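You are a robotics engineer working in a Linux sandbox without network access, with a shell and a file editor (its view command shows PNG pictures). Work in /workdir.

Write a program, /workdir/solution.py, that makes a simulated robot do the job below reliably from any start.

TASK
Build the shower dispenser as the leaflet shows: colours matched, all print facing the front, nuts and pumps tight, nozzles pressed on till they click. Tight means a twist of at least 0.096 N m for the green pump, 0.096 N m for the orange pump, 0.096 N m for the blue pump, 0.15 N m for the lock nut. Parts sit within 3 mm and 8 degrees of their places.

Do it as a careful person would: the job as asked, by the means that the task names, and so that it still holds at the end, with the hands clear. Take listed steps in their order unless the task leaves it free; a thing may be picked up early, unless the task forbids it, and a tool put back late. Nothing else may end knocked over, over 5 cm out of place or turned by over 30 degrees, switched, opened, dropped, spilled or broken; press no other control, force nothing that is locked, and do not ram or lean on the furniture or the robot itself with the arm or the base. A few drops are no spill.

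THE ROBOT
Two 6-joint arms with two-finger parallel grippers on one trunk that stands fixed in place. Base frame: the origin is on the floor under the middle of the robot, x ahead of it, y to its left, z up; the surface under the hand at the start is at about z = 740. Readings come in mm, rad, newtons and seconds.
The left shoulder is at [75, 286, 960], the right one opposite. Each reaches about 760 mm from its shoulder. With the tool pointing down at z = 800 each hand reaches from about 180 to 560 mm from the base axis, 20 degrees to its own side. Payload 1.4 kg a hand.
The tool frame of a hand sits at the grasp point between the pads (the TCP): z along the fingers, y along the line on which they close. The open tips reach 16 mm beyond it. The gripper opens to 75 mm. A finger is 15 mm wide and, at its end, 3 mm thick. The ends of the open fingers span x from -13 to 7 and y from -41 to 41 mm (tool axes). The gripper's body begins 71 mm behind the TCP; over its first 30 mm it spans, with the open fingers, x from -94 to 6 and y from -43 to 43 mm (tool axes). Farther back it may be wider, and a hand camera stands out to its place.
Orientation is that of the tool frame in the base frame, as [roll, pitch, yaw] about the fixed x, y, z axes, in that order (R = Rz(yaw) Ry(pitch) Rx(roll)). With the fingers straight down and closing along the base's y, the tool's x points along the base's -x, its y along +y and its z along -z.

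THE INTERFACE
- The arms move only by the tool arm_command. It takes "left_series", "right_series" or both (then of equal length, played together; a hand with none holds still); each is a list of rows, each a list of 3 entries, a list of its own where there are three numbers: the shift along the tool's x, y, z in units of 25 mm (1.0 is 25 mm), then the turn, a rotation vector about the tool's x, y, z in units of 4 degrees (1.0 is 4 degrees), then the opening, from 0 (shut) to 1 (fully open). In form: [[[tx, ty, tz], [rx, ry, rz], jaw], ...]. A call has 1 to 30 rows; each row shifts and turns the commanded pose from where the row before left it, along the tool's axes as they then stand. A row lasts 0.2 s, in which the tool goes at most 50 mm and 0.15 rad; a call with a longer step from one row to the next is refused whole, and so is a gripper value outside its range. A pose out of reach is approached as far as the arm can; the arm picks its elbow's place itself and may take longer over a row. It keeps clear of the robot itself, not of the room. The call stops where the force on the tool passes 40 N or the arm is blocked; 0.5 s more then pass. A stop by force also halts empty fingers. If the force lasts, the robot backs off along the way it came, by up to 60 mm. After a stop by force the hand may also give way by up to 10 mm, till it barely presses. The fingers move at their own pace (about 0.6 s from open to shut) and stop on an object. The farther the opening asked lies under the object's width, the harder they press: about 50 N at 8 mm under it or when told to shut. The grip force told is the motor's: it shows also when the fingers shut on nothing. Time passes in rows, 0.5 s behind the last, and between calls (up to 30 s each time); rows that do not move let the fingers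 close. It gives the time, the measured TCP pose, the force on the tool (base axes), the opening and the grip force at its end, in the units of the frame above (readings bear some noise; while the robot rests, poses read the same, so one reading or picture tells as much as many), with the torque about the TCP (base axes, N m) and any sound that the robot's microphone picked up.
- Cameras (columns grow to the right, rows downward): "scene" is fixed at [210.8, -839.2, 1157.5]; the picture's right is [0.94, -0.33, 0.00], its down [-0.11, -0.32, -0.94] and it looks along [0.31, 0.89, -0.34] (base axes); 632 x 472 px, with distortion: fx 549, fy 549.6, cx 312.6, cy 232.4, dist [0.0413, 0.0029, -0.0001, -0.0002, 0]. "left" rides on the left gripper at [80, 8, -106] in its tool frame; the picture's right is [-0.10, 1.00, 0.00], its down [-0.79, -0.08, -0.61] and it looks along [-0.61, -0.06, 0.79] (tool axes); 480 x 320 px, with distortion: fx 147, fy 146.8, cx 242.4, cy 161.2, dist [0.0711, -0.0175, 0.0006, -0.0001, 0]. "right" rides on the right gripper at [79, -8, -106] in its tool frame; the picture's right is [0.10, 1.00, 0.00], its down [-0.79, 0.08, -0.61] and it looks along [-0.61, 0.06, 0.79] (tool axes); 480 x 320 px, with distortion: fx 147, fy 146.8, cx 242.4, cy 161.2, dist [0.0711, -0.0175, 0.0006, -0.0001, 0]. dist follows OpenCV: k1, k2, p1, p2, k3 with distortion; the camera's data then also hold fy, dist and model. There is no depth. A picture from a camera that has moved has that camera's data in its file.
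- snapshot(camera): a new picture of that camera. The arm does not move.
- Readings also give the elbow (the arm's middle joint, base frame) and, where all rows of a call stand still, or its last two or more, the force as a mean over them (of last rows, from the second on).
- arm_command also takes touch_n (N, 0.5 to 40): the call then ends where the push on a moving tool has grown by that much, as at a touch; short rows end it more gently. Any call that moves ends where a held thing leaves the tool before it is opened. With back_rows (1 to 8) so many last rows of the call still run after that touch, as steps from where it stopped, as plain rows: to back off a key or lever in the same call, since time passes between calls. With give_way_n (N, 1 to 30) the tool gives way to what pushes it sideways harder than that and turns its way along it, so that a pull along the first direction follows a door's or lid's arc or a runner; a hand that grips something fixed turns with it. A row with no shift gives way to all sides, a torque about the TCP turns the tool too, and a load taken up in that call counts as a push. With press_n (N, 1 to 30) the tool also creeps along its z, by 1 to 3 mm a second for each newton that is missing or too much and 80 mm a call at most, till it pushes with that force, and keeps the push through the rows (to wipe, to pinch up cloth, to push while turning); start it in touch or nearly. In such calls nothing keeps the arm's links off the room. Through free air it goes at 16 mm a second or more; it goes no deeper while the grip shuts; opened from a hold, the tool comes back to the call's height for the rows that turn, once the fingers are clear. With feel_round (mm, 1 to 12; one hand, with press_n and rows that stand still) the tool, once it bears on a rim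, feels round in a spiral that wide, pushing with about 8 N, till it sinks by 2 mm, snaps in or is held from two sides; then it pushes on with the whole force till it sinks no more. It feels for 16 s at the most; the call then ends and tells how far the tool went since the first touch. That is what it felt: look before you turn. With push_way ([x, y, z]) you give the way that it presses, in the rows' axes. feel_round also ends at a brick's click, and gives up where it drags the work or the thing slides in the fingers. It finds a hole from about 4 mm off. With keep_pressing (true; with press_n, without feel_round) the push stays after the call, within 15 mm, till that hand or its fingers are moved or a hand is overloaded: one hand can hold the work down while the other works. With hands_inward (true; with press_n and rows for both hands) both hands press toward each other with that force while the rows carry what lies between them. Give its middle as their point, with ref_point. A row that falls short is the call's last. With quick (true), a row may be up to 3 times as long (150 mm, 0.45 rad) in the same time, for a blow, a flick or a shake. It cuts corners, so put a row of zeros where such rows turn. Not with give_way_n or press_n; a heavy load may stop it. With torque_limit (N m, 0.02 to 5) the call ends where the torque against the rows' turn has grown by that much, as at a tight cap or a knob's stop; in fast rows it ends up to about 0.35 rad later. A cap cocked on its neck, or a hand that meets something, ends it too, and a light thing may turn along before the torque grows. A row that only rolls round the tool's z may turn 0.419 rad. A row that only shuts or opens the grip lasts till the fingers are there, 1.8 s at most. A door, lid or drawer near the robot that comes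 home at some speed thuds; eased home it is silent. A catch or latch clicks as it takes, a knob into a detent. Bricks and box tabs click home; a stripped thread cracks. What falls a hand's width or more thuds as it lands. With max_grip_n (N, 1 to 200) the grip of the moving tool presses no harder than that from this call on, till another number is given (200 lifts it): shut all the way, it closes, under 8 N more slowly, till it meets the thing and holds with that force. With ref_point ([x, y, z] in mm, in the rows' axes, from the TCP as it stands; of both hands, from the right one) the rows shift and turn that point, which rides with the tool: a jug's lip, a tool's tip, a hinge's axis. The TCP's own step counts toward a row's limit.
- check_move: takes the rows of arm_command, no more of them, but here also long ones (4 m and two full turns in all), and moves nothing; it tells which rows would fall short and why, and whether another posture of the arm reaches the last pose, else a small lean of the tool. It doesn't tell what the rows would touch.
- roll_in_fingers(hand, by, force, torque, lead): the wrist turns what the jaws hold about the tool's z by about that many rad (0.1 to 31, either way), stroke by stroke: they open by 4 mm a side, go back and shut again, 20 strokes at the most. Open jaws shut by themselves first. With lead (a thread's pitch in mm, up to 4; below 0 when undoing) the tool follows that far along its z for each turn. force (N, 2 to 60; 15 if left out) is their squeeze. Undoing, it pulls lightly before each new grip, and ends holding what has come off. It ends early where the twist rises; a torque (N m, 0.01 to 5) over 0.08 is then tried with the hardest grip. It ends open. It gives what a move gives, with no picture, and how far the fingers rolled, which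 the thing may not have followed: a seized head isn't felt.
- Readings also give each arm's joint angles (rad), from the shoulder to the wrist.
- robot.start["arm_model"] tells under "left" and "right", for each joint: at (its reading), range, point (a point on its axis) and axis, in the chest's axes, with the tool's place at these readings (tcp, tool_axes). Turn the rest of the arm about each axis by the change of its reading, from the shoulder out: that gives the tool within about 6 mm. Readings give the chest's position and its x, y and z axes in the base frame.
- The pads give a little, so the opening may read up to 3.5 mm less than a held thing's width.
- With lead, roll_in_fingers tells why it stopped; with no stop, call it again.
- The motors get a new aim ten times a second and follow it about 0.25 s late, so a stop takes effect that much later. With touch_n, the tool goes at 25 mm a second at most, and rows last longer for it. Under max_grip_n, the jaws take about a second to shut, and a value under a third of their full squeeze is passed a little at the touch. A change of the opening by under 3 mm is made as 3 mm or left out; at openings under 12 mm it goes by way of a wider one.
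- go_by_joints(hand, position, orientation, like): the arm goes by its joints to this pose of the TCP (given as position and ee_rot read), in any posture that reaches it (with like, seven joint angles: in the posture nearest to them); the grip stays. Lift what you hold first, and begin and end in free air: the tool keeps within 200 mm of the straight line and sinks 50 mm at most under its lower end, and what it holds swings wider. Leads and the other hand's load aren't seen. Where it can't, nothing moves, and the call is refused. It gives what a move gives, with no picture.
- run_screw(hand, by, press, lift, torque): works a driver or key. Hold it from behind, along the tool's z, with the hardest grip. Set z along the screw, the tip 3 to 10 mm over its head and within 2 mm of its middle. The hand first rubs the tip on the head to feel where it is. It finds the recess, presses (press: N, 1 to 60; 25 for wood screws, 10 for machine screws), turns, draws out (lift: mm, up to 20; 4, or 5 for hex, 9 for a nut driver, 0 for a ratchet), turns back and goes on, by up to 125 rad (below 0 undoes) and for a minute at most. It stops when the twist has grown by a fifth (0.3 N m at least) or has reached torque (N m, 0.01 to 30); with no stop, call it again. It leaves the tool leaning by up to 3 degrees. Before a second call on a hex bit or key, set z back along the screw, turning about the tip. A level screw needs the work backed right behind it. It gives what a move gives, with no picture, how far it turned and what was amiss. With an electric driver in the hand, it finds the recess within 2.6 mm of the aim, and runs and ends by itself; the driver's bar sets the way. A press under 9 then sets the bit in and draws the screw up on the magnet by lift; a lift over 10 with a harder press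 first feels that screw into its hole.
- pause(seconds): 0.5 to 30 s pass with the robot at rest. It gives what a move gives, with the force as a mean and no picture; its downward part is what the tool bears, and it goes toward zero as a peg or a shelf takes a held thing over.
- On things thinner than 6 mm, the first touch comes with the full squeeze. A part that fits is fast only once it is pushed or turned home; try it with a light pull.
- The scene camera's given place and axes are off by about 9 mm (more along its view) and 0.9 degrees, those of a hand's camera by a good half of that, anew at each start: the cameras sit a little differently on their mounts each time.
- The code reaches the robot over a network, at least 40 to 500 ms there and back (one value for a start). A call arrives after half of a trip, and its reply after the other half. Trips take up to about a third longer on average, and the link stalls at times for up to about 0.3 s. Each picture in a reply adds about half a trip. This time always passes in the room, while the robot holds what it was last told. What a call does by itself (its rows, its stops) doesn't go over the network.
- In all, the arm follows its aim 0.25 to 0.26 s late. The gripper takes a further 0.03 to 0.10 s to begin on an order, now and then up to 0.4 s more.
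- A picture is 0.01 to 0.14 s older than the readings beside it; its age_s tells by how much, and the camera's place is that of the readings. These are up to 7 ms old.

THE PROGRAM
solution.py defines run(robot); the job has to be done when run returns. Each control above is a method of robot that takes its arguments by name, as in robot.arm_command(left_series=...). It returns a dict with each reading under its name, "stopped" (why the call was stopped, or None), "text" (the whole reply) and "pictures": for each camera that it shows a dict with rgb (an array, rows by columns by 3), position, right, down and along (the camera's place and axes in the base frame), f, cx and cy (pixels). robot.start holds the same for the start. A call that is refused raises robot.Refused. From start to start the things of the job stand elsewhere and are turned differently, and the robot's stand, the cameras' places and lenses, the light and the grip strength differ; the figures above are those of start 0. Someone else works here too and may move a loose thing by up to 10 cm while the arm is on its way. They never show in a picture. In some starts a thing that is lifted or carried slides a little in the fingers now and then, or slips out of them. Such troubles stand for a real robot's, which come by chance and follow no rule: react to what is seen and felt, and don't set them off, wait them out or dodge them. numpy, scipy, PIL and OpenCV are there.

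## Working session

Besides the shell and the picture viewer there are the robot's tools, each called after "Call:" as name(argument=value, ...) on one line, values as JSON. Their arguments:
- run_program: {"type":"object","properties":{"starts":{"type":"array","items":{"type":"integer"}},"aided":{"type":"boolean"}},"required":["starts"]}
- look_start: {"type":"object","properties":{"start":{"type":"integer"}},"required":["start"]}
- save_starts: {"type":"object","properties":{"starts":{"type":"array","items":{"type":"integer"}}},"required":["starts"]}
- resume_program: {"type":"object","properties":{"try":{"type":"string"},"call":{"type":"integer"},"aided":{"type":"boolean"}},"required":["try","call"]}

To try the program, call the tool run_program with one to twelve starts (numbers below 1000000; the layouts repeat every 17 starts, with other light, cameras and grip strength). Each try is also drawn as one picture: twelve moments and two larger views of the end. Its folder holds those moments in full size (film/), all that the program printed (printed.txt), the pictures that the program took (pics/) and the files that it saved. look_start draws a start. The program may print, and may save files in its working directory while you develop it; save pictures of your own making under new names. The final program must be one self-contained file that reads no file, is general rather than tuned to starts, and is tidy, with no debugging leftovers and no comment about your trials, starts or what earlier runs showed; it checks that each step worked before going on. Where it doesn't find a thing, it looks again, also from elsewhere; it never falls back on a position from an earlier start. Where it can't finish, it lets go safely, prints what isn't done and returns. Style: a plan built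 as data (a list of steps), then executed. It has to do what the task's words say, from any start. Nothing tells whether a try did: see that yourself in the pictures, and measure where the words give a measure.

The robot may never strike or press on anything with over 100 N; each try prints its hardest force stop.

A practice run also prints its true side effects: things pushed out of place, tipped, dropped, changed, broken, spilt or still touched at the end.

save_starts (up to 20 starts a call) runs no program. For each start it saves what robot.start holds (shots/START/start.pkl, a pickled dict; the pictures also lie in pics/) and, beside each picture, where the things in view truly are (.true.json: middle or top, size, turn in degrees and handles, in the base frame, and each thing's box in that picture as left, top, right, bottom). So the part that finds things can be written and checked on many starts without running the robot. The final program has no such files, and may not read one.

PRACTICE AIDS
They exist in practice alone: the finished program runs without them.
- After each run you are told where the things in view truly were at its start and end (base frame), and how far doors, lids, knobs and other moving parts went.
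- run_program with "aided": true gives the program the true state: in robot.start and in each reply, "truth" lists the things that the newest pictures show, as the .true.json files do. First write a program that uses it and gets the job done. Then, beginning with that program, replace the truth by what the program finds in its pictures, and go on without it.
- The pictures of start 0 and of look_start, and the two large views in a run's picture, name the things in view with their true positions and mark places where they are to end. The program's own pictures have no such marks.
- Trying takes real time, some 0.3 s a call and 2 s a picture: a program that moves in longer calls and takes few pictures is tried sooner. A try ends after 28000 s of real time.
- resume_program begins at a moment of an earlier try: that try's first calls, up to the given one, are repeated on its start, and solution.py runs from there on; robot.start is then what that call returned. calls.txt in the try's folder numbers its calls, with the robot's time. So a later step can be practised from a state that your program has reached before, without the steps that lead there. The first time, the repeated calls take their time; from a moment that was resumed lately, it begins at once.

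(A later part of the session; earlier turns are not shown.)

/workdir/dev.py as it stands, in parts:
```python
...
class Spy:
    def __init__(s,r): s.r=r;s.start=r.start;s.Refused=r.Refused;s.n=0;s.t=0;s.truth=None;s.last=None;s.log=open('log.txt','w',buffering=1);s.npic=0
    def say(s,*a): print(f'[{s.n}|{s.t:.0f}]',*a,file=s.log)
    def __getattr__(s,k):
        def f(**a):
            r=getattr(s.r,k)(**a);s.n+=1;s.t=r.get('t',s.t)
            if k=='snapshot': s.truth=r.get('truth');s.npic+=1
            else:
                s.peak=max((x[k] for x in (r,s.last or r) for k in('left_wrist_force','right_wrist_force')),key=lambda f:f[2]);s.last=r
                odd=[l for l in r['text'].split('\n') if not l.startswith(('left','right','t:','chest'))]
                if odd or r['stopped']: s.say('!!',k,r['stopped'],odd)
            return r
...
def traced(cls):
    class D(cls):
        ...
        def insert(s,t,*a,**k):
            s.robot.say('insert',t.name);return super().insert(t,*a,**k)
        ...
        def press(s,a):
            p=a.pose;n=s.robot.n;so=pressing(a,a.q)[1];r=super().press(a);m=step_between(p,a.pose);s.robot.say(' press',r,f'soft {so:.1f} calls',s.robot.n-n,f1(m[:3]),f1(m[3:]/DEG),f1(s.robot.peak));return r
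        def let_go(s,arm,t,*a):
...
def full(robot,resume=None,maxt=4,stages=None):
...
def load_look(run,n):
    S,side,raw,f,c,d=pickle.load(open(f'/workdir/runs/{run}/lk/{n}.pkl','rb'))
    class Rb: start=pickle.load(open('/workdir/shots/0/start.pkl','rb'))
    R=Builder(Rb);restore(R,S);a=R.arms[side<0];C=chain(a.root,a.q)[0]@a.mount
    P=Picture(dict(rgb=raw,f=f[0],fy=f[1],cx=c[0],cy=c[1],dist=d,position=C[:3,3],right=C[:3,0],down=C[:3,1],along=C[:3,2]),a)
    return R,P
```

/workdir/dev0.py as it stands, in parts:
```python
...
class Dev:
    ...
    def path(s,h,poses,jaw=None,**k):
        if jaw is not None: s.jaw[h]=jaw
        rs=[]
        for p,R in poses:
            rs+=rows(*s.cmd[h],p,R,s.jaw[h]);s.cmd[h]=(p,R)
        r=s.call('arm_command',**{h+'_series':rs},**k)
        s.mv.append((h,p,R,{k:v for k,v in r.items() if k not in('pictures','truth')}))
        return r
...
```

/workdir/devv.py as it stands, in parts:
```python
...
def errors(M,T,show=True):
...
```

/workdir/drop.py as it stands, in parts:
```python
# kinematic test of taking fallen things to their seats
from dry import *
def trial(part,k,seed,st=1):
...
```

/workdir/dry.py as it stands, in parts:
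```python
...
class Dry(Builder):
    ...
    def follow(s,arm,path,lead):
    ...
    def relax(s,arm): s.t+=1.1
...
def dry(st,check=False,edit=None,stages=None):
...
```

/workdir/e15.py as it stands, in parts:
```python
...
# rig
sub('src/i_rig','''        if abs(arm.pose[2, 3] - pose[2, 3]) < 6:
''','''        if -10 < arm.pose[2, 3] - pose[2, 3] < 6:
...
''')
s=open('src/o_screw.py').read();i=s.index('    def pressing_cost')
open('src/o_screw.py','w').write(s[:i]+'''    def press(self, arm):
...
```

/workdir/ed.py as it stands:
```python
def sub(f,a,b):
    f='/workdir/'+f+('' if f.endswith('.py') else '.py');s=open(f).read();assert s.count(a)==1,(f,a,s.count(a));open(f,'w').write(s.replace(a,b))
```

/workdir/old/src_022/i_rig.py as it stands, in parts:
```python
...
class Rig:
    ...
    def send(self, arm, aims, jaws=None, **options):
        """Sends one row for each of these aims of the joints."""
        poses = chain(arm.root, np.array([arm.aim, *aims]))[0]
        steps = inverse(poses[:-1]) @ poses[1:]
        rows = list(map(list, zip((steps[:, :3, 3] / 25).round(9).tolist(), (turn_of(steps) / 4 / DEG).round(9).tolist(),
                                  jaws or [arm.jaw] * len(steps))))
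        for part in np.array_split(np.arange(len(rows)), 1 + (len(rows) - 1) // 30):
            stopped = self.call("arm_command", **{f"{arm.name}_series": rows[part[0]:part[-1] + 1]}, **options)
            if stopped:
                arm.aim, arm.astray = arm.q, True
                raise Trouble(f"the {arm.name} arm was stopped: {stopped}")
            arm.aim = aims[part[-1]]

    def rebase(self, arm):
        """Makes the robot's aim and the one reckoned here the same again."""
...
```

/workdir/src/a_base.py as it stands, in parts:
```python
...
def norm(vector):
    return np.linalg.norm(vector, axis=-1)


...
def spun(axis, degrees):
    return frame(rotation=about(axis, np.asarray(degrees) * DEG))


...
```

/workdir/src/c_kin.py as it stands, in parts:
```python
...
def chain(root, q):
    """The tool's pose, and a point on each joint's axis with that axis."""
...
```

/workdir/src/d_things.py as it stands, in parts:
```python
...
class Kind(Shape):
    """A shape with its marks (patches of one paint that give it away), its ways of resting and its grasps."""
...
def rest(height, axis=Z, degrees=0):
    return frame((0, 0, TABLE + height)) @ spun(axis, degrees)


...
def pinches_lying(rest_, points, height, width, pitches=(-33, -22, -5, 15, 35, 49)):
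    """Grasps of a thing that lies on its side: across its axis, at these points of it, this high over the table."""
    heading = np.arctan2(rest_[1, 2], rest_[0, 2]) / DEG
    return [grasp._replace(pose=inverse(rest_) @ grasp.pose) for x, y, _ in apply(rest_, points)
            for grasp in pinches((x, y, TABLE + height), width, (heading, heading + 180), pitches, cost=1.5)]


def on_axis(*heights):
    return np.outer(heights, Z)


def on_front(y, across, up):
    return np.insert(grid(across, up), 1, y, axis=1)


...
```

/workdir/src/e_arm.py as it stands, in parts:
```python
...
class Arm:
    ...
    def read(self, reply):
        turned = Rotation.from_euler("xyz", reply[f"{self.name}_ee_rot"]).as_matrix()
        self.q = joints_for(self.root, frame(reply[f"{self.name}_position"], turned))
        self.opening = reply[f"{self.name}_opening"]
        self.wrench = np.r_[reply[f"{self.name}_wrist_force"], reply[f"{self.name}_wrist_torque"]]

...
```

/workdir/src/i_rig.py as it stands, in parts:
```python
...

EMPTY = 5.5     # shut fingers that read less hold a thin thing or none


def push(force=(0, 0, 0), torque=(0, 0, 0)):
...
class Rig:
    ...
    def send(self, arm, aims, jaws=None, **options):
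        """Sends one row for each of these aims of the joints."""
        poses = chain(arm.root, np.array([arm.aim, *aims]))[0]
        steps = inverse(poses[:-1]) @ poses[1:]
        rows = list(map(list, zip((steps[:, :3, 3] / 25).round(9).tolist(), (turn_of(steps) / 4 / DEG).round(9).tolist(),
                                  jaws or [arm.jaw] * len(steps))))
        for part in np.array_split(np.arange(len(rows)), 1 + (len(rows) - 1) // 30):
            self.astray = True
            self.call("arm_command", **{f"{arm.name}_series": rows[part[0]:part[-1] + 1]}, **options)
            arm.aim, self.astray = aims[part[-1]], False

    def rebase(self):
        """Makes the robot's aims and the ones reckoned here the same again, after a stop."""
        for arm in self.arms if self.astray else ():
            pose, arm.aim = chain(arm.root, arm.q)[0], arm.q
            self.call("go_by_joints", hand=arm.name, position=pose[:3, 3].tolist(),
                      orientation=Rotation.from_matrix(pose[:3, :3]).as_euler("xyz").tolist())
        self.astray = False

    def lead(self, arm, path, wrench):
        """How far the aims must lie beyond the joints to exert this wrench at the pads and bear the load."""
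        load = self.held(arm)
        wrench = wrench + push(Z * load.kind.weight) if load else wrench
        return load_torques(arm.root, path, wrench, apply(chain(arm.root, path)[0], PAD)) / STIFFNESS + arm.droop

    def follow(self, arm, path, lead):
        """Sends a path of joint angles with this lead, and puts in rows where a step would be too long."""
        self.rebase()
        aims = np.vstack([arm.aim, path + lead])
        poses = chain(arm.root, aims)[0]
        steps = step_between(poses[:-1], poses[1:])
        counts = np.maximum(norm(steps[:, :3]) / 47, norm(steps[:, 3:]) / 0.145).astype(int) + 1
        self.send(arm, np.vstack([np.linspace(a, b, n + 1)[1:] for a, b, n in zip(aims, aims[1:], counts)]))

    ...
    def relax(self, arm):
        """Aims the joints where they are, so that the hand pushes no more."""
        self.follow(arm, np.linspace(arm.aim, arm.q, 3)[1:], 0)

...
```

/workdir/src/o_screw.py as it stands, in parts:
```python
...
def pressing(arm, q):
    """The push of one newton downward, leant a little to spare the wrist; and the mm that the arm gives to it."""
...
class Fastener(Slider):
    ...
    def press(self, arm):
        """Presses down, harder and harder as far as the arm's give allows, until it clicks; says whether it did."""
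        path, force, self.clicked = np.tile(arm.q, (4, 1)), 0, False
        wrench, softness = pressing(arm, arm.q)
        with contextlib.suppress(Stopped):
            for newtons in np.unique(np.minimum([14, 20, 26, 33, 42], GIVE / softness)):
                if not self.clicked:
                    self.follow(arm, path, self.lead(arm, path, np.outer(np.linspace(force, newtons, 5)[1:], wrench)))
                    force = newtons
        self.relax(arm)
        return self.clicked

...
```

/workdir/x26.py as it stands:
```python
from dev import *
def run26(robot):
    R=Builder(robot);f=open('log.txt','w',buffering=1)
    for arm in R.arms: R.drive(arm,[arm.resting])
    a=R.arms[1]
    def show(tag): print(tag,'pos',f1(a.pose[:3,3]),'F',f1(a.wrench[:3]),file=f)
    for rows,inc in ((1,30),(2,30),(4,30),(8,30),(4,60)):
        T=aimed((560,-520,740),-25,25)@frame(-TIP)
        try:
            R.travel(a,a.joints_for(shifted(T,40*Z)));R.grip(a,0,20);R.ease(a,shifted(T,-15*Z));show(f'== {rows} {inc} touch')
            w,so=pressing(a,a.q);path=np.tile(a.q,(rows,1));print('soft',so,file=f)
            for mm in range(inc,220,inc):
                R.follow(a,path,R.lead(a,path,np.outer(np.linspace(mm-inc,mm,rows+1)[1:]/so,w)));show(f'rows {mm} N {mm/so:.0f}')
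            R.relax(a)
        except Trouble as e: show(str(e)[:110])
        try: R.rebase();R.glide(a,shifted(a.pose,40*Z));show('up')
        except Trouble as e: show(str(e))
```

```bash
cd /workdir; cut -c1-200 runs/028_start11/log.txt
```

```text
== 1 30 touch pos [564.2,-525.1,752.9] F [1.9,-2.2,3.3]
soft 5.748768751818326
rows 30 N 5 pos [563.4,-525.5,752.3] F [-1.4,0.9,5.2]
rows 60 N 10 pos [562.6,-525.9,751.4] F [0.2,-1,9.6]
rows 90 N 16 pos [561.8,-526.2,749.8] F [-0.6,0.1,15.1]
rows 120 N 21 pos [561.6,-524.7,749] F [-1.2,-0.1,19]
rows 150 N 26 pos [559.8,-523.9,746.6] F [-2.1,0.9,24.2]
rows 180 N 31 pos [555,-524.1,739.7] F [-3.7,2.8,28.9]
rows 210 N 37 pos [562.7,-527.3,751.9] F [-2.8,1.3,7.4]
up pos [603.9,-545.1,1070.3] F [-0.3,-0.2,-3]
== 2 30 touch pos [614.8,-547.4,884.4] F [0,-0.6,0.9]
soft 9.134025932021704
rows 30 N 3 pos [617.3,-549.5,1008.2] F [1.4,-1.6,1.7]
rows 60 N 7 pos [611.2,-547.5,990.2] F [1.2,-1.2,0.3]
rows 90 N 10 pos [603.9,-543.9,962.6] F [-0.1,0.4,2]
rows 120 N 13 pos [596.2,-540.9,935.3] F [-2.6,0.9,1.1]
rows 150 N 16 pos [585.7,-535.5,906.9] F [-3.5,2.2,-0.9]
rows 180 N 20 pos [576.5,-530.2,883.8] F [-0.2,0.6,0.3]
rows 210 N 23 pos [564.8,-526.7,862] F [0.8,-0.6,1.2]
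up pos [534.9,-512.3,1155.7] F [0.5,0.6,-2]
== 4 30 touch pos [614.1,-548.3,882] F [-2.8,1.6,-0.4]
soft 9.102621764507441
rows 30 N 3 pos [614.3,-550.3,1012.1] F [2,0,1.4]
rows 60 N 7 pos [610,-548.3,985.8] F [-1.7,0.1,0.4]
rows 90 N 10 pos [603.6,-545.2,957.8] F [-2.2,1.2,0.8]
rows 120 N 13 pos [596.2,-541.8,931.7] F [-0.1,-0.1,1.4]
rows 150 N 16 pos [587.1,-537.5,905.6] F [-1.5,-0.1,0.6]
rows 180 N 20 pos [575,-531.8,879] F [-2.3,1,-0.6]
rows 210 N 23 pos [563.2,-527.7,857.5] F [2,0.2,0.4]
up pos [537.7,-516,1153.3] F [-0.2,0.7,-1.2]
== 8 30 touch pos [613.1,-547.8,882.1] F [-3.4,0.8,0.1]
soft 9.116150982411803
rows 30 N 3 pos [613.1,-549.8,1013] F [-3.3,0.8,-1.2]
rows 60 N 7 pos [608.7,-547.8,986.3] F [-3.9,1.8,-0.3]
rows 90 N 10 pos [601.8,-544.9,956.1] F [-2.8,1.7,-1]
rows 120 N 13 pos [594.7,-542.2,931.5] F [0.8,0.7,0.6]
rows 150 N 16 pos [584.4,-538.3,905.6] F [-1.4,0.2,0.4]
rows 180 N 20 pos [574.9,-533.9,883.8] F [1.9,-0.1,1.2]
rows 210 N 23 pos [561,-527.5,857.3] F [-2.7,0.7,0.1]
up pos [534.8,-516.8,1150.1] F [-0.3,0.7,-1.3]
== 4 60 touch pos [613.7,-548.8,882.6] F [0.7,-0.7,0.4]
soft 9.061838543613389
rows 60 N 7 pos [609.3,-549.7,991] F [-2.9,0.8,0.2]
rows 120 N 13 pos [593.3,-542.2,929.7] F [-5.5,2.8,-1]
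rows 180 N 20 pos [574.4,-532.9,881] F [-3.6,0.8,0.2]
up pos [530.9,-513.8,1178.7] F [0.7,0.1,-1.6]
```

```bash
cd /workdir; sed -n '10,18p' runs/028_start11/calls.txt | cut -c1-330; grep -h '!!' runs/02[45]*/log.txt | sed -e 's/^[^!]*!! //' -e 's/[0-9]\+/N/g' | cut -c1-150 | sort | uniq -c | sort -rn | head -20
```

```text
10 25.2 s arm_command
11 26.3 s arm_command
12 27.5 s arm_command
13 28.6 s arm_command
14 30.2 s arm_command
15 32.4 s arm_command
16 34.8 s arm_command
17 38.2 s arm_command
18 39.3 s arm_command
     13 arm_command None ['heard: snap']
     10 arm_command None ['heard: thud']
      9 arm_command None ['the right tool went since the first touch: [N.N, N.N, -N.N]']
      4 go_by_joints None ['stops so far: N, the hardest at N N']
      4 arm_command stopped in row N (right hand): the held thing left the tool; the commanded pose is now the measured one ['stopped in row N (right hand): t
      4 arm_command None ['stops so far: N, the hardest at N N']
      3 arm_command stopped in row N (left hand): the held thing left the tool; the commanded pose is now the measured one ['stopped in row N (left hand): the
      3 arm_command None ['the right tool went since the first touch: [-N.N, N.N, -N.N]']
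      2 arm_command stopped in row N (right hand): the force on the tool passed its limit at N N (the readings are from after the stop); the commanded pose is
      1 arm_command stopped in row N (right hand): it sank and bears again, or is held from two sides; the commanded pose is now the measured one ['the right 
      1 arm_command None ['the right tool went since the first touch: [N.N, N.N, N.N]']
      1 arm_command None ['the right tool went since the first touch: [-N.N, N.N, N.N]']
      1 arm_command None ['the right tool went since the first touch: [-N.N, -N.N, -N.N]']
      1 arm_command None ['heard: thud, thud, thud, thud']
      1 arm_command None ['heard: thud, thud']
```

```bash
cd /workdir; cat > e17.py <<'E'
from ed import sub
sub('src/i_rig','''            arm.aim, self.astray = aims[part[-1]], False
''','''            arm.aim = aims[part[-1]]
            self.astray = norm(np.diff(chain(arm.root, np.array([arm.aim, arm.q]))[0], axis=0)[0, :3, 3]) > GIVE
''')
sub('src/i_rig','''EMPTY = 5.5     # shut fingers that read less hold a thin thing or none
''','''EMPTY = 5.5     # shut fingers that read less hold a thin thing or none
GIVE = 135.0    # mm by which the tool may trail its aim before the robot may give that aim up
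''')
sub('src/i_rig','''        self.follow(arm, np.linspace(arm.aim, arm.q, 3)[1:], 0)''','''        self.rebase()
        self.follow(arm, np.linspace(arm.aim, arm.q, 3)[1:], 0)''')
s=open('src/o_screw.py').read()
import re
s=re.sub(r'GIVE = 112.0 .*\n','',s)
i=s.index('        path, force, self.clicked');j=s.index('        self.relax(arm)\n        return self.clicked')
s=s[:i]+'''        path, self.clicked = arm.q[None], False
        with contextlib.suppress(Stopped):
            for newtons in (7, 14, 20, 26, 32, 38):
                if not self.clicked and not self.astray:
                    self.follow(arm, path, self.lead(arm, path, newtons * pressing(arm, path)[0]))
'''+s[j:]
open('src/o_screw.py','w').write(s)
sub('dev',"s.peak=max((x[k] for x in (r,s.last or r) for k in('left_wrist_force','right_wrist_force')),key=lambda f:f[2]);","s.peak=max((getattr(s,'peak',None) or r['left_wrist_force'],r['left_wrist_force'],r['right_wrist_force']),key=lambda f:f[2]);")
sub('dev',"            p=a.pose;n=s.robot.n;so=","            s.robot.peak=None;p=a.pose;n=s.robot.n;so=")
sub('dev',"s.npic=0\n","s.npic=0;s.peak=None\n")
E
PYTHONPATH=. python3 e17.py; cat > q.py <<'E'
from dry import *
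def lean(R):
    R.things['green flask'].local=pose
for n in (46,65):
    R0,P=load_look('025_start1035',n);pose=R0.things['green flask'].pose
    dry(15,True,edit=lean,stages=2)
def off(R):
    for a in R.arms: a.errors[3,0]=12
dry(11,True,edit=off,stages=4)
E
sed -i 's/^from dry import \*/from dry import *\nfrom dev import load_look/' q.py; timeout 500 python3 q.py 2>&1 | grep -v 'attempt [2-9]' | cut -c1-400
```

```text
15 115s 20pics cpu5 stand:R10 >[468,-42]-90 gfla:R31 ofla:R35 bfla:R25 
green flask, attempt 1: no grasp takes the green flask to its place
Traceback (most recent call last):
  File "/workdir/q.py", line 7, in <module>
    dry(15,True,edit=lean,stages=2)
    ~~~^^^^^^^^^^^^^^^^^^^^^^^^^^^^
  File "/workdir/dry.py", line 46, in dry
    left=R.carry_out(PLAN[:stages])
  File "/workdir/src/p_job.py", line 132, in carry_out
    self.attempt(step, afresh=failures % 2 == 0)
    ~~~~~~~~~~~~^^^^^^^^^^^^^^^^^^^^^^^^^^^^^^^^
  File "/workdir/src/p_job.py", line 122, in attempt
    getattr(self, step.action)(step)
    ~~~~~~~~~~~~~~~~~~~~~~~~~~^^^^^^
  File "/workdir/src/p_job.py", line 84, in set_in
    if not self.is_placed(step):
           ~~~~~~~~~~~~~~^^^^^^
  File "/workdir/src/p_job.py", line 53, in is_placed
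    self.search(thing, likely=host.pose @ shifted(step.seats[0], np.outer(np.unique([0, step.entry]), Z)))
    ~~~~~~~~~~~^^^^^^^^^^^^^^^^^^^^^^^^^^^^^^^^^^^^^^^^^^^^^^^^^^^^^^^^^^^^^^^^^^^^^^^^^^^^^^^^^^^^^^^^^^^
  File "/workdir/src/k_find.py", line 130, in search
    if self.add_view(spot, pictures) and len(pictures) > 2:
       ~~~~~~~~~~~~~^^^^^^^^^^^^^^^^
  File "/workdir/src/k_find.py", line 107, in add_view
    if found := self.go_to_view(point[None], earlier=pictures, within=within):
                ~~~~~~~~~~~~~~~^^^^^^^^^^^^^^^^^^^^^^^^^^^^^^^^^^^^^^^^^^^^^^
  File "/workdir/src/k_find.py", line 90, in go_to_view
    choices = [choice for arm in self.arms if not self.held(arm) for choice in self.lookouts(arm, points.mean(0), normal, earlier)]
                                                                               ~~~~~~~~~~~~~^^^^^^^^^^^^^^^^^^^^^^^^^^^^^^^^^^^^^^
  File "/workdir/src/k_find.py", line 80, in lookouts
    costs += 3 * np.exp((unit(to_eye) @ unit(picture.pose[:3, 3] - target) - 1) / 0.15)
                                             ^^^^^^^^^^^^
AttributeError: 'NoneType' object has no attribute 'pose'
```

```bash
cd /workdir; cat > e18.py <<'E'
from ed import sub
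sub('src/d_things','''    across = np.linspace(-13, 13, 5)
    sign = Sign(spun(Z, (0, 90, 180, 270)), on_front(-23, across, np.linspace(40, 84, 8)),''','''    twins, across = spun(Z, (0, 90, 180, 270)), np.linspace(-13, 13, 5)
    rests = [rest(0), *rest(23, X, 90) @ twins]
    grasps += [grasp for lying in rests[1:] for grasp in pinches_lying(lying, on_axis(50), 17.0, 46, (-15, 10, 35))]
    sign = Sign(twins, on_front(-23, across, np.linspace(40, 84, 8)),''')
sub('src/d_things','''    return Kind(solids, marks, [rest(0), rest(23, X, 90)], grasps, weight=0.6, sign=sign, rims=[rim(0, 0, 130, 17)])''',
'''    return Kind(solids, marks, rests[:2], grasps, weight=0.6, sign=sign, parks=rests, rims=[rim(0, 0, 130, 17)])''')
E
PYTHONPATH=. python3 e18.py; sed -i 's/for n in (46,65)/for n in (65,)/' q.py; timeout 500 python3 q.py 2>&1 | grep -v 'attempt [2-9]' | cut -c1-400 | tail -8; cat drop.py
```

```text
15 162s 28pics cpu13 stand:R10 >[468,-42]-90 gfla:L10 park gfla:L40 park gfla:L25 ofla:R35 bfla:R25 
11 369s 61pics cpu19 gfla:L25 park stand:L30 >[412,-84]-90 gfla:L25 ofla:L25 bfla:R35 gnam:L20 park gnam:L50 onam:L20 park onam:R45 bnam:L20 park bnam:R45 bar:R10 HIT bar 2 park HIT bar 2 bar:R10 
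# kinematic test of taking fallen things to their seats
from dry import *
def trial(part,k,seed,st=1):
    rng=np.random.default_rng(seed);R=world(st,Dry);R.log=[];R.ghosts=[];R.astray=False
    for a in R.arms: a.q=a.aim=a.resting
    for t in R.things.values(): t.votes[0]=2
    S=R.things['stand'];S.local=pose_at(np.array([rng.uniform(405,450),rng.uniform(-60,60),FACING]))
    for stage in PLAN[1:]:
        if any(s.part==part for s in stage): step=[s for s in stage if s.part==part][0];break
        for s in stage: R.map.put(R.things[s.part],R.things[s.host].pose@s.seats[0],SEATED,R.things[s.host])
    t=R.things[part];sp=R.space(t);rest_=t.kind.rests[k] if k>=0 else t.kind.rests[0]@t.kind.sign.twins[1]
    while True:
        p=frame((rng.uniform(270,520),rng.uniform(-330,330),0),about(Z,rng.uniform(0,6.28)))@rest_
        if sp.room(shifted(p[None],2*Z),kind_skin(t.kind))[0]>=16: break
    t.local=p;t0=time.time()
    try: R.bring(step);ok=True
    except Trouble as e: ok=False;R.log.append(str(e)[:22])
    return ok,f"{p[0,3]:.0f},{p[1,3]:.0f} "+' '.join(x.split(':')[-1] for x in R.log if x!='park')+f' {time.time()-t0:.0f}s'
if __name__=='__main__':
    for part,k in eval(sys.argv[1]):
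        rs=[trial(part,k,seed) for seed in range(int(sys.argv[2]))];print(part,k,sum(r[0] for r in rs),'|',' | '.join(r[1] for r in rs),flush=True)
```

```bash
cd /workdir && ls && cat solution.py && wc -l src/*.py && cat dev.py && ls runs | tail -20
```

```text
__pycache__
armdata.pkl
cal.py
cal2.py
cams.pkl
cams2.pkl
dev.py
dev0.py
devfit.py
devv.py
dims.pkl
drop.py
dry.py
e1.py
e10.py
e11.py
e12.py
e13.py
e14.py
e15.py
e16.py
e17.py
e18.py
e2.py
e3.py
e4.py
e5.py
e6.py
e7.py
e8.py
e9.py
ed.py
errs.py
kin0.py
lay.py
lg.py
lib.py
lk.py
mont.py
old
pics
q.py
rect.py
runs
shots
solution.py
src
start0
t1.py
t10.py
t2.py
t3.py
t4.py
t5.py
t6.py
t7.py
t8.py
t9.py
t9b.py
tab.py
tf.py
tf2.py
things.pkl
v
x24.py
x26.py
import sys; sys.path.insert(0,'/workdir')
from x26 import *
def run(robot): run26(robot)
   121 src/a_base.py
   134 src/b_shape.py
    73 src/c_kin.py
   250 src/d_things.py
    71 src/e_arm.py
   180 src/f_picture.py
   341 src/g_map.py
   101 src/h_space.py
   184 src/i_rig.py
   141 src/j_carry.py
   152 src/k_find.py
   160 src/l_hands.py
   131 src/m_fit.py
   127 src/n_slide.py
   118 src/o_screw.py
   157 src/p_job.py
  2441 total
# dev wrapper: logging, truth comparison, state for resuming
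from devv import *
import traceback
def f1(x): return np.array2string(np.asarray(x,float),precision=1,separator=',').replace(' ','').replace('.,',',').replace('.]',']')
class Spy:
    def __init__(s,r): s.r=r;s.start=r.start;s.Refused=r.Refused;s.n=0;s.t=0;s.truth=None;s.last=None;s.log=open('log.txt','w',buffering=1);s.npic=0;s.peak=None
    def say(s,*a): print(f'[{s.n}|{s.t:.0f}]',*a,file=s.log)
    def __getattr__(s,k):
        def f(**a):
            r=getattr(s.r,k)(**a);s.n+=1;s.t=r.get('t',s.t)
            if k=='snapshot': s.truth=r.get('truth');s.npic+=1
            else:
                s.peak=max((getattr(s,'peak',None) or r['left_wrist_force'],r['left_wrist_force'],r['right_wrist_force']),key=lambda f:f[2]);s.last=r
                odd=[l for l in r['text'].split('\n') if not l.startswith(('left','right','t:','chest'))]
                if odd or r['stopped']: s.say('!!',k,r['stopped'],odd)
            return r
        return f
def short(t): return t.name[0]+t.name.split()[-1][:3] if ' ' in t.name else t.name
def pname(p): return None if p is None else p.name
def state(R):
    M=R.map
    return dict(n=R.robot.n,spread=M.spread.astype(np.float32),area=getattr(R,'area',None),arms=[{k:getattr(a,k) for k in('errors','aim','droop','jaw','last_look','tint','q','opening','mount','root','swing')} for a in M.arms],
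      things={n:(t.local,pname(t.parent),t.known,t.votes) for n,t in M.things.items()},extra={k:v for k,v in vars(R).items() if k in('done','clicked','astray')},busy=R.arms.index(R.busy))
def restore(R,S):
    M=R.map;M.spread=S['spread'].astype(float);R.area=S['area'];nodes={**M.things,**{a.name:a for a in M.arms},None:None}
    for a,d in zip(M.arms,S['arms']): vars(a).update(d)
    for n,(l,p,k,pl) in S['things'].items(): t=M.things[n];t.local,t.parent,t.known,t.votes=l,nodes[p],k,(pl if np.shape(pl)==t.votes.shape else t.votes)
    vars(R).update(S.get('extra',{}));R.busy=R.arms[S.get('busy',0)]
def save(R,tag=''):
    os.makedirs('st',exist_ok=True);pickle.dump(state(R),open(f'st/{R.robot.n}.pkl','wb'));R.robot.say('== state',R.robot.n,tag)
def resumed(cls,robot,run,n,st):
    first=pickle.load(open(f'/workdir/shots/{st}/start.pkl','rb'));spy=Spy(robot);spy.start=first;spy.n=n
    R=cls(spy);restore(R,pickle.load(open(f'/workdir/runs/{run}/st/{n}.pkl','rb')));return R
def rel_truth(R,t):
    """estimate minus truth, relative to the stand (stand axes)"""
    T=truth_poses(R.robot.truth or[]);st=R.things['stand']
    if 'stand' not in T or t is st: return ''
    c=[x for x in R.robot.truth if x['name'].replace('lock ','')==('nut' if 'nut' in t.name else t.name)]
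    if not c: return ''
    pts=apply(t.pose,t.kind.corners);mid=(pts.min(0)+pts.max(0))/2 if tilt_of(t.pose)>.5 else t.middle
    x=min(c,key=lambda x:norm(x['centre']-mid));tr=apply(inverse(T['stand']),x['centre'])
    return f"true{f1(tr)}y{wrap(x['yaw']*DEG-yaw_of(T['stand']))/DEG:.0f}t{x['tilt']:.0f} err{f1(apply(inverse(st.pose),mid)-tr)}"
def traced(cls):
    class D(cls):
        def look(s,arm,*w):
            err=None
            try: r=super().look(arm,*w)
            except Trouble as e: err=e
            got=s.fits
            os.makedirs('lk',exist_ok=True);P=s.picture
            pickle.dump(s.robot.truth,open(f'lk/{s.robot.n}.tru','wb'));pickle.dump((state(s),P.arm.side,P.raw,P.focal,P.centre,P.dist),open(f'lk/{s.robot.n}.pkl','wb'))
            s.robot.say(' look',arm.name[0],*[f"{short(t)}:{-1 if got[t] is None else got[t]:.2f}".replace('0.','.')+(' '+rel_truth(s,t) if t is w[-1] or t.parent is arm else '') for t in w if got[t] is not None or t is w[-1]],'bad',*[short(t) for t,v in got.items() if v==0 and t not in w])
            if err: raise err
            return r
        def ease(s,arm,pose,*a,**k):
            super().ease(arm,pose,*a,**k);m=step_between(pose,arm.pose);s.robot.say(' ease miss',f1(m[:3]),f1(m[3:]/DEG),'lag',f1((arm.aim-arm.q)*1000))
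        def grip(s,arm,*a,**k):
            super().grip(arm,*a,**k);s.robot.say(' grip',f1(a),'->',arm.opening,s.robot.last[arm.name+'_finger_force'])
        def take(s,t,arm,g):
            T=t.pose@g.pose;s.robot.say('take',t.name,arm.name,f1(t.pose[:3,3]),'head',round(yaw_of(T@frame(rotation=DOWN))/DEG),'pitch',round(np.arccos(-T[2,2])/DEG),'w',g.width);return super().take(t,arm,g)
        def set_down(s,t,p):
            s.robot.say('set_down',t.name,f1(p[:3,3]),round(yaw_of(p)/DEG),round(tilt_of(p)/DEG));return super().set_down(t,p)
        def insert(s,t,*a,**k):
            s.robot.say('insert',t.name);return super().insert(t,*a,**k)
        def slot_in(s,t,*a,**k):
            s.robot.say('slot_in',t.name);return super().slot_in(t,*a,**k)
        def grope(s,t,h,poses,**k):
            super().grope(t,h,poses,**k);m=step_between(poses[-1],s.place_on(t,h));s.robot.say(' grope',len(poses),'at',f1(s.place_on(t,h)[:3,3]),'miss',f1(m[:3]),f1(m[3:]/DEG))
        def feel_in(s,t,h,seat,rim,aside):
            r=super().feel_in(t,h,seat,rim,aside);s.robot.say(' feel_in',r,f1(aside),f'{s.rise_over(t,h,seat)-rim:.1f}');return r
        def press_on_top(s,t):
            s.robot.say('press_on_top');r=super().press_on_top(t);s.look_at_work(s.busy,t);return r
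        def press(s,a):
            s.robot.peak=None;p=a.pose;n=s.robot.n;so=pressing(a,a.q)[1];r=super().press(a);m=step_between(p,a.pose);s.robot.say(' press',r,f'soft {so:.1f} calls',s.robot.n-n,f1(m[:3]),f1(m[3:]/DEG),f1(s.robot.peak));return r
        def let_go(s,arm,t,*a):
            super().let_go(arm,t,*a)
            if 'nozzle' in t.name and t.parent: s.look_at_work(arm,t)
        def search(s,t,*a,**k):
            s.robot.say('search',t.name,f1(t.middle));save(s,'search');r=super().search(t,*a,**k);s.robot.say(' found',f1(t.middle),'tilt',round(tilt_of(t.pose)/DEG),'yaw',round(wrap(yaw_of(t.pose)-yaw_of(s.things['stand'].pose))/DEG),f1(t.votes),rel_truth(s,t));return r
        def inspect(s,t):
            s.robot.say('inspect',t.name,f1(t.votes));super().inspect(t);s.robot.say(' inspected',f1(t.votes))
        def slide_along(s,t,p):
            s.robot.say('slide',f1(p[0]*[1,1,1/DEG]),'->',f1(p[-1]*[1,1,1/DEG]));super().slide_along(t,p);T=truth_poses(s.robot.truth or[]).get('stand')
            s.robot.say(' slid est',f1(t.pose[:2,3]),round(yaw_of(t.pose)/DEG),'true',*(() if T is None else (f1(T[:3,3]),round(yaw_of(T)/DEG))));save(s,'slid')
        def longest_hold(s,t,p):
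            r=super().longest_hold(t,p);s.robot.say(' hold',r[0].name,r[2],'of',len(p),'to',f1(p[r[2]-1][:2,3]),round(yaw_of(p[r[2]-1])/DEG));return r
        def winding(s,*a):
            r=super().winding(*a);s.robot.say(' winding',r.arm.name,*r[1:]);return r
        def stroke(s,ax,th,w,b,arc):
            r=super().stroke(ax,th,w,b,arc);a=w.arm;m=apply(inverse(ax),apply(a.pose,PAD));s.robot.say(f' stroke {arc:.0f} twist {r:.3f} lag {STIFFNESS[5]*(a.q-a.aim)[5]:.2f} tq {a.wrench[5]:.2f} open {a.opening} pad',f1(m));return r
        def scrub(s,arm,pose,*a):
            super().scrub(arm,pose,*a);m=step_between(pose,arm.pose);s.robot.say(' scrub',a,'miss',f1(m[:3]),f1(m[3:]/DEG))
        def survey(s):
            super().survey();s.robot.say('unknown',[n for n,t in s.things.items() if not t.known]);save(s,'survey')
    for name in ['attempt']:
        def f(s,step,name=name,**k):
            s.robot.say('STEP',step.part)
            try: getattr(cls,name)(s,step,**k)
            except Trouble as e:
                s.robot.say('TROUBLE',step.part,e,[f'{x.name}' for x in traceback.extract_tb(e.__traceback__)][1:]);save(s,'trouble')
                s.troubles=getattr(s,'troubles',0)+1
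                if s.troubles>=MAXT[0]: raise KeyboardInterrupt
                raise
            s.done=getattr(s,'done',[])+[step.part];save(s,'done '+step.part)
        setattr(D,name,f)
    return D
MAXT=[4]
def full(robot,resume=None,maxt=4,stages=None):
    MAXT[0]=maxt
    R=resumed(traced(Builder),robot,*resume) if resume else traced(Builder)(Spy(robot))
    try:
        if not resume: R.survey()
        done=getattr(R,'done',[])
        left=R.carry_out([[s for s in stage if s.part not in done] for stage in PLAN[:stages]]);R.withdraw();print('left',len(left))
    except KeyboardInterrupt: print('gave up')
    except Exception: traceback.print_exc(file=R.robot.log);print('crash')
    R.robot.say('END cpu',time.process_time(),'pics',R.robot.npic)
def load_look(run,n):
    S,side,raw,f,c,d=pickle.load(open(f'/workdir/runs/{run}/lk/{n}.pkl','rb'))
    class Rb: start=pickle.load(open('/workdir/shots/0/start.pkl','rb'))
    R=Builder(Rb);restore(R,S);a=R.arms[side<0];C=chain(a.root,a.q)[0]@a.mount
    P=Picture(dict(rgb=raw,f=f[0],fy=f[1],cx=c[0],cy=c[1],dist=d,position=C[:3,3],right=C[:3,0],down=C[:3,1],along=C[:3,2]),a)
    return R,P
024_start222
024_start239
024_start256
024_start273
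024_start86
025_start1020
025_start1022
025_start1023
025_start1025
025_start1026
025_start1028
025_start1029
025_start1031
025_start1032
025_start1033
025_start1035
025_start1036
026_start11
027_start11
028_start11
```

```bash
cd /workdir && cat > solution.py <<'E'
import sys; sys.path.insert(0,'/workdir')
from dev import *
def run(robot): full(robot,maxt=7)
E
cp -r src old/src_029; python3 -c "import solution; print('ok')"
```

```text
ok
```

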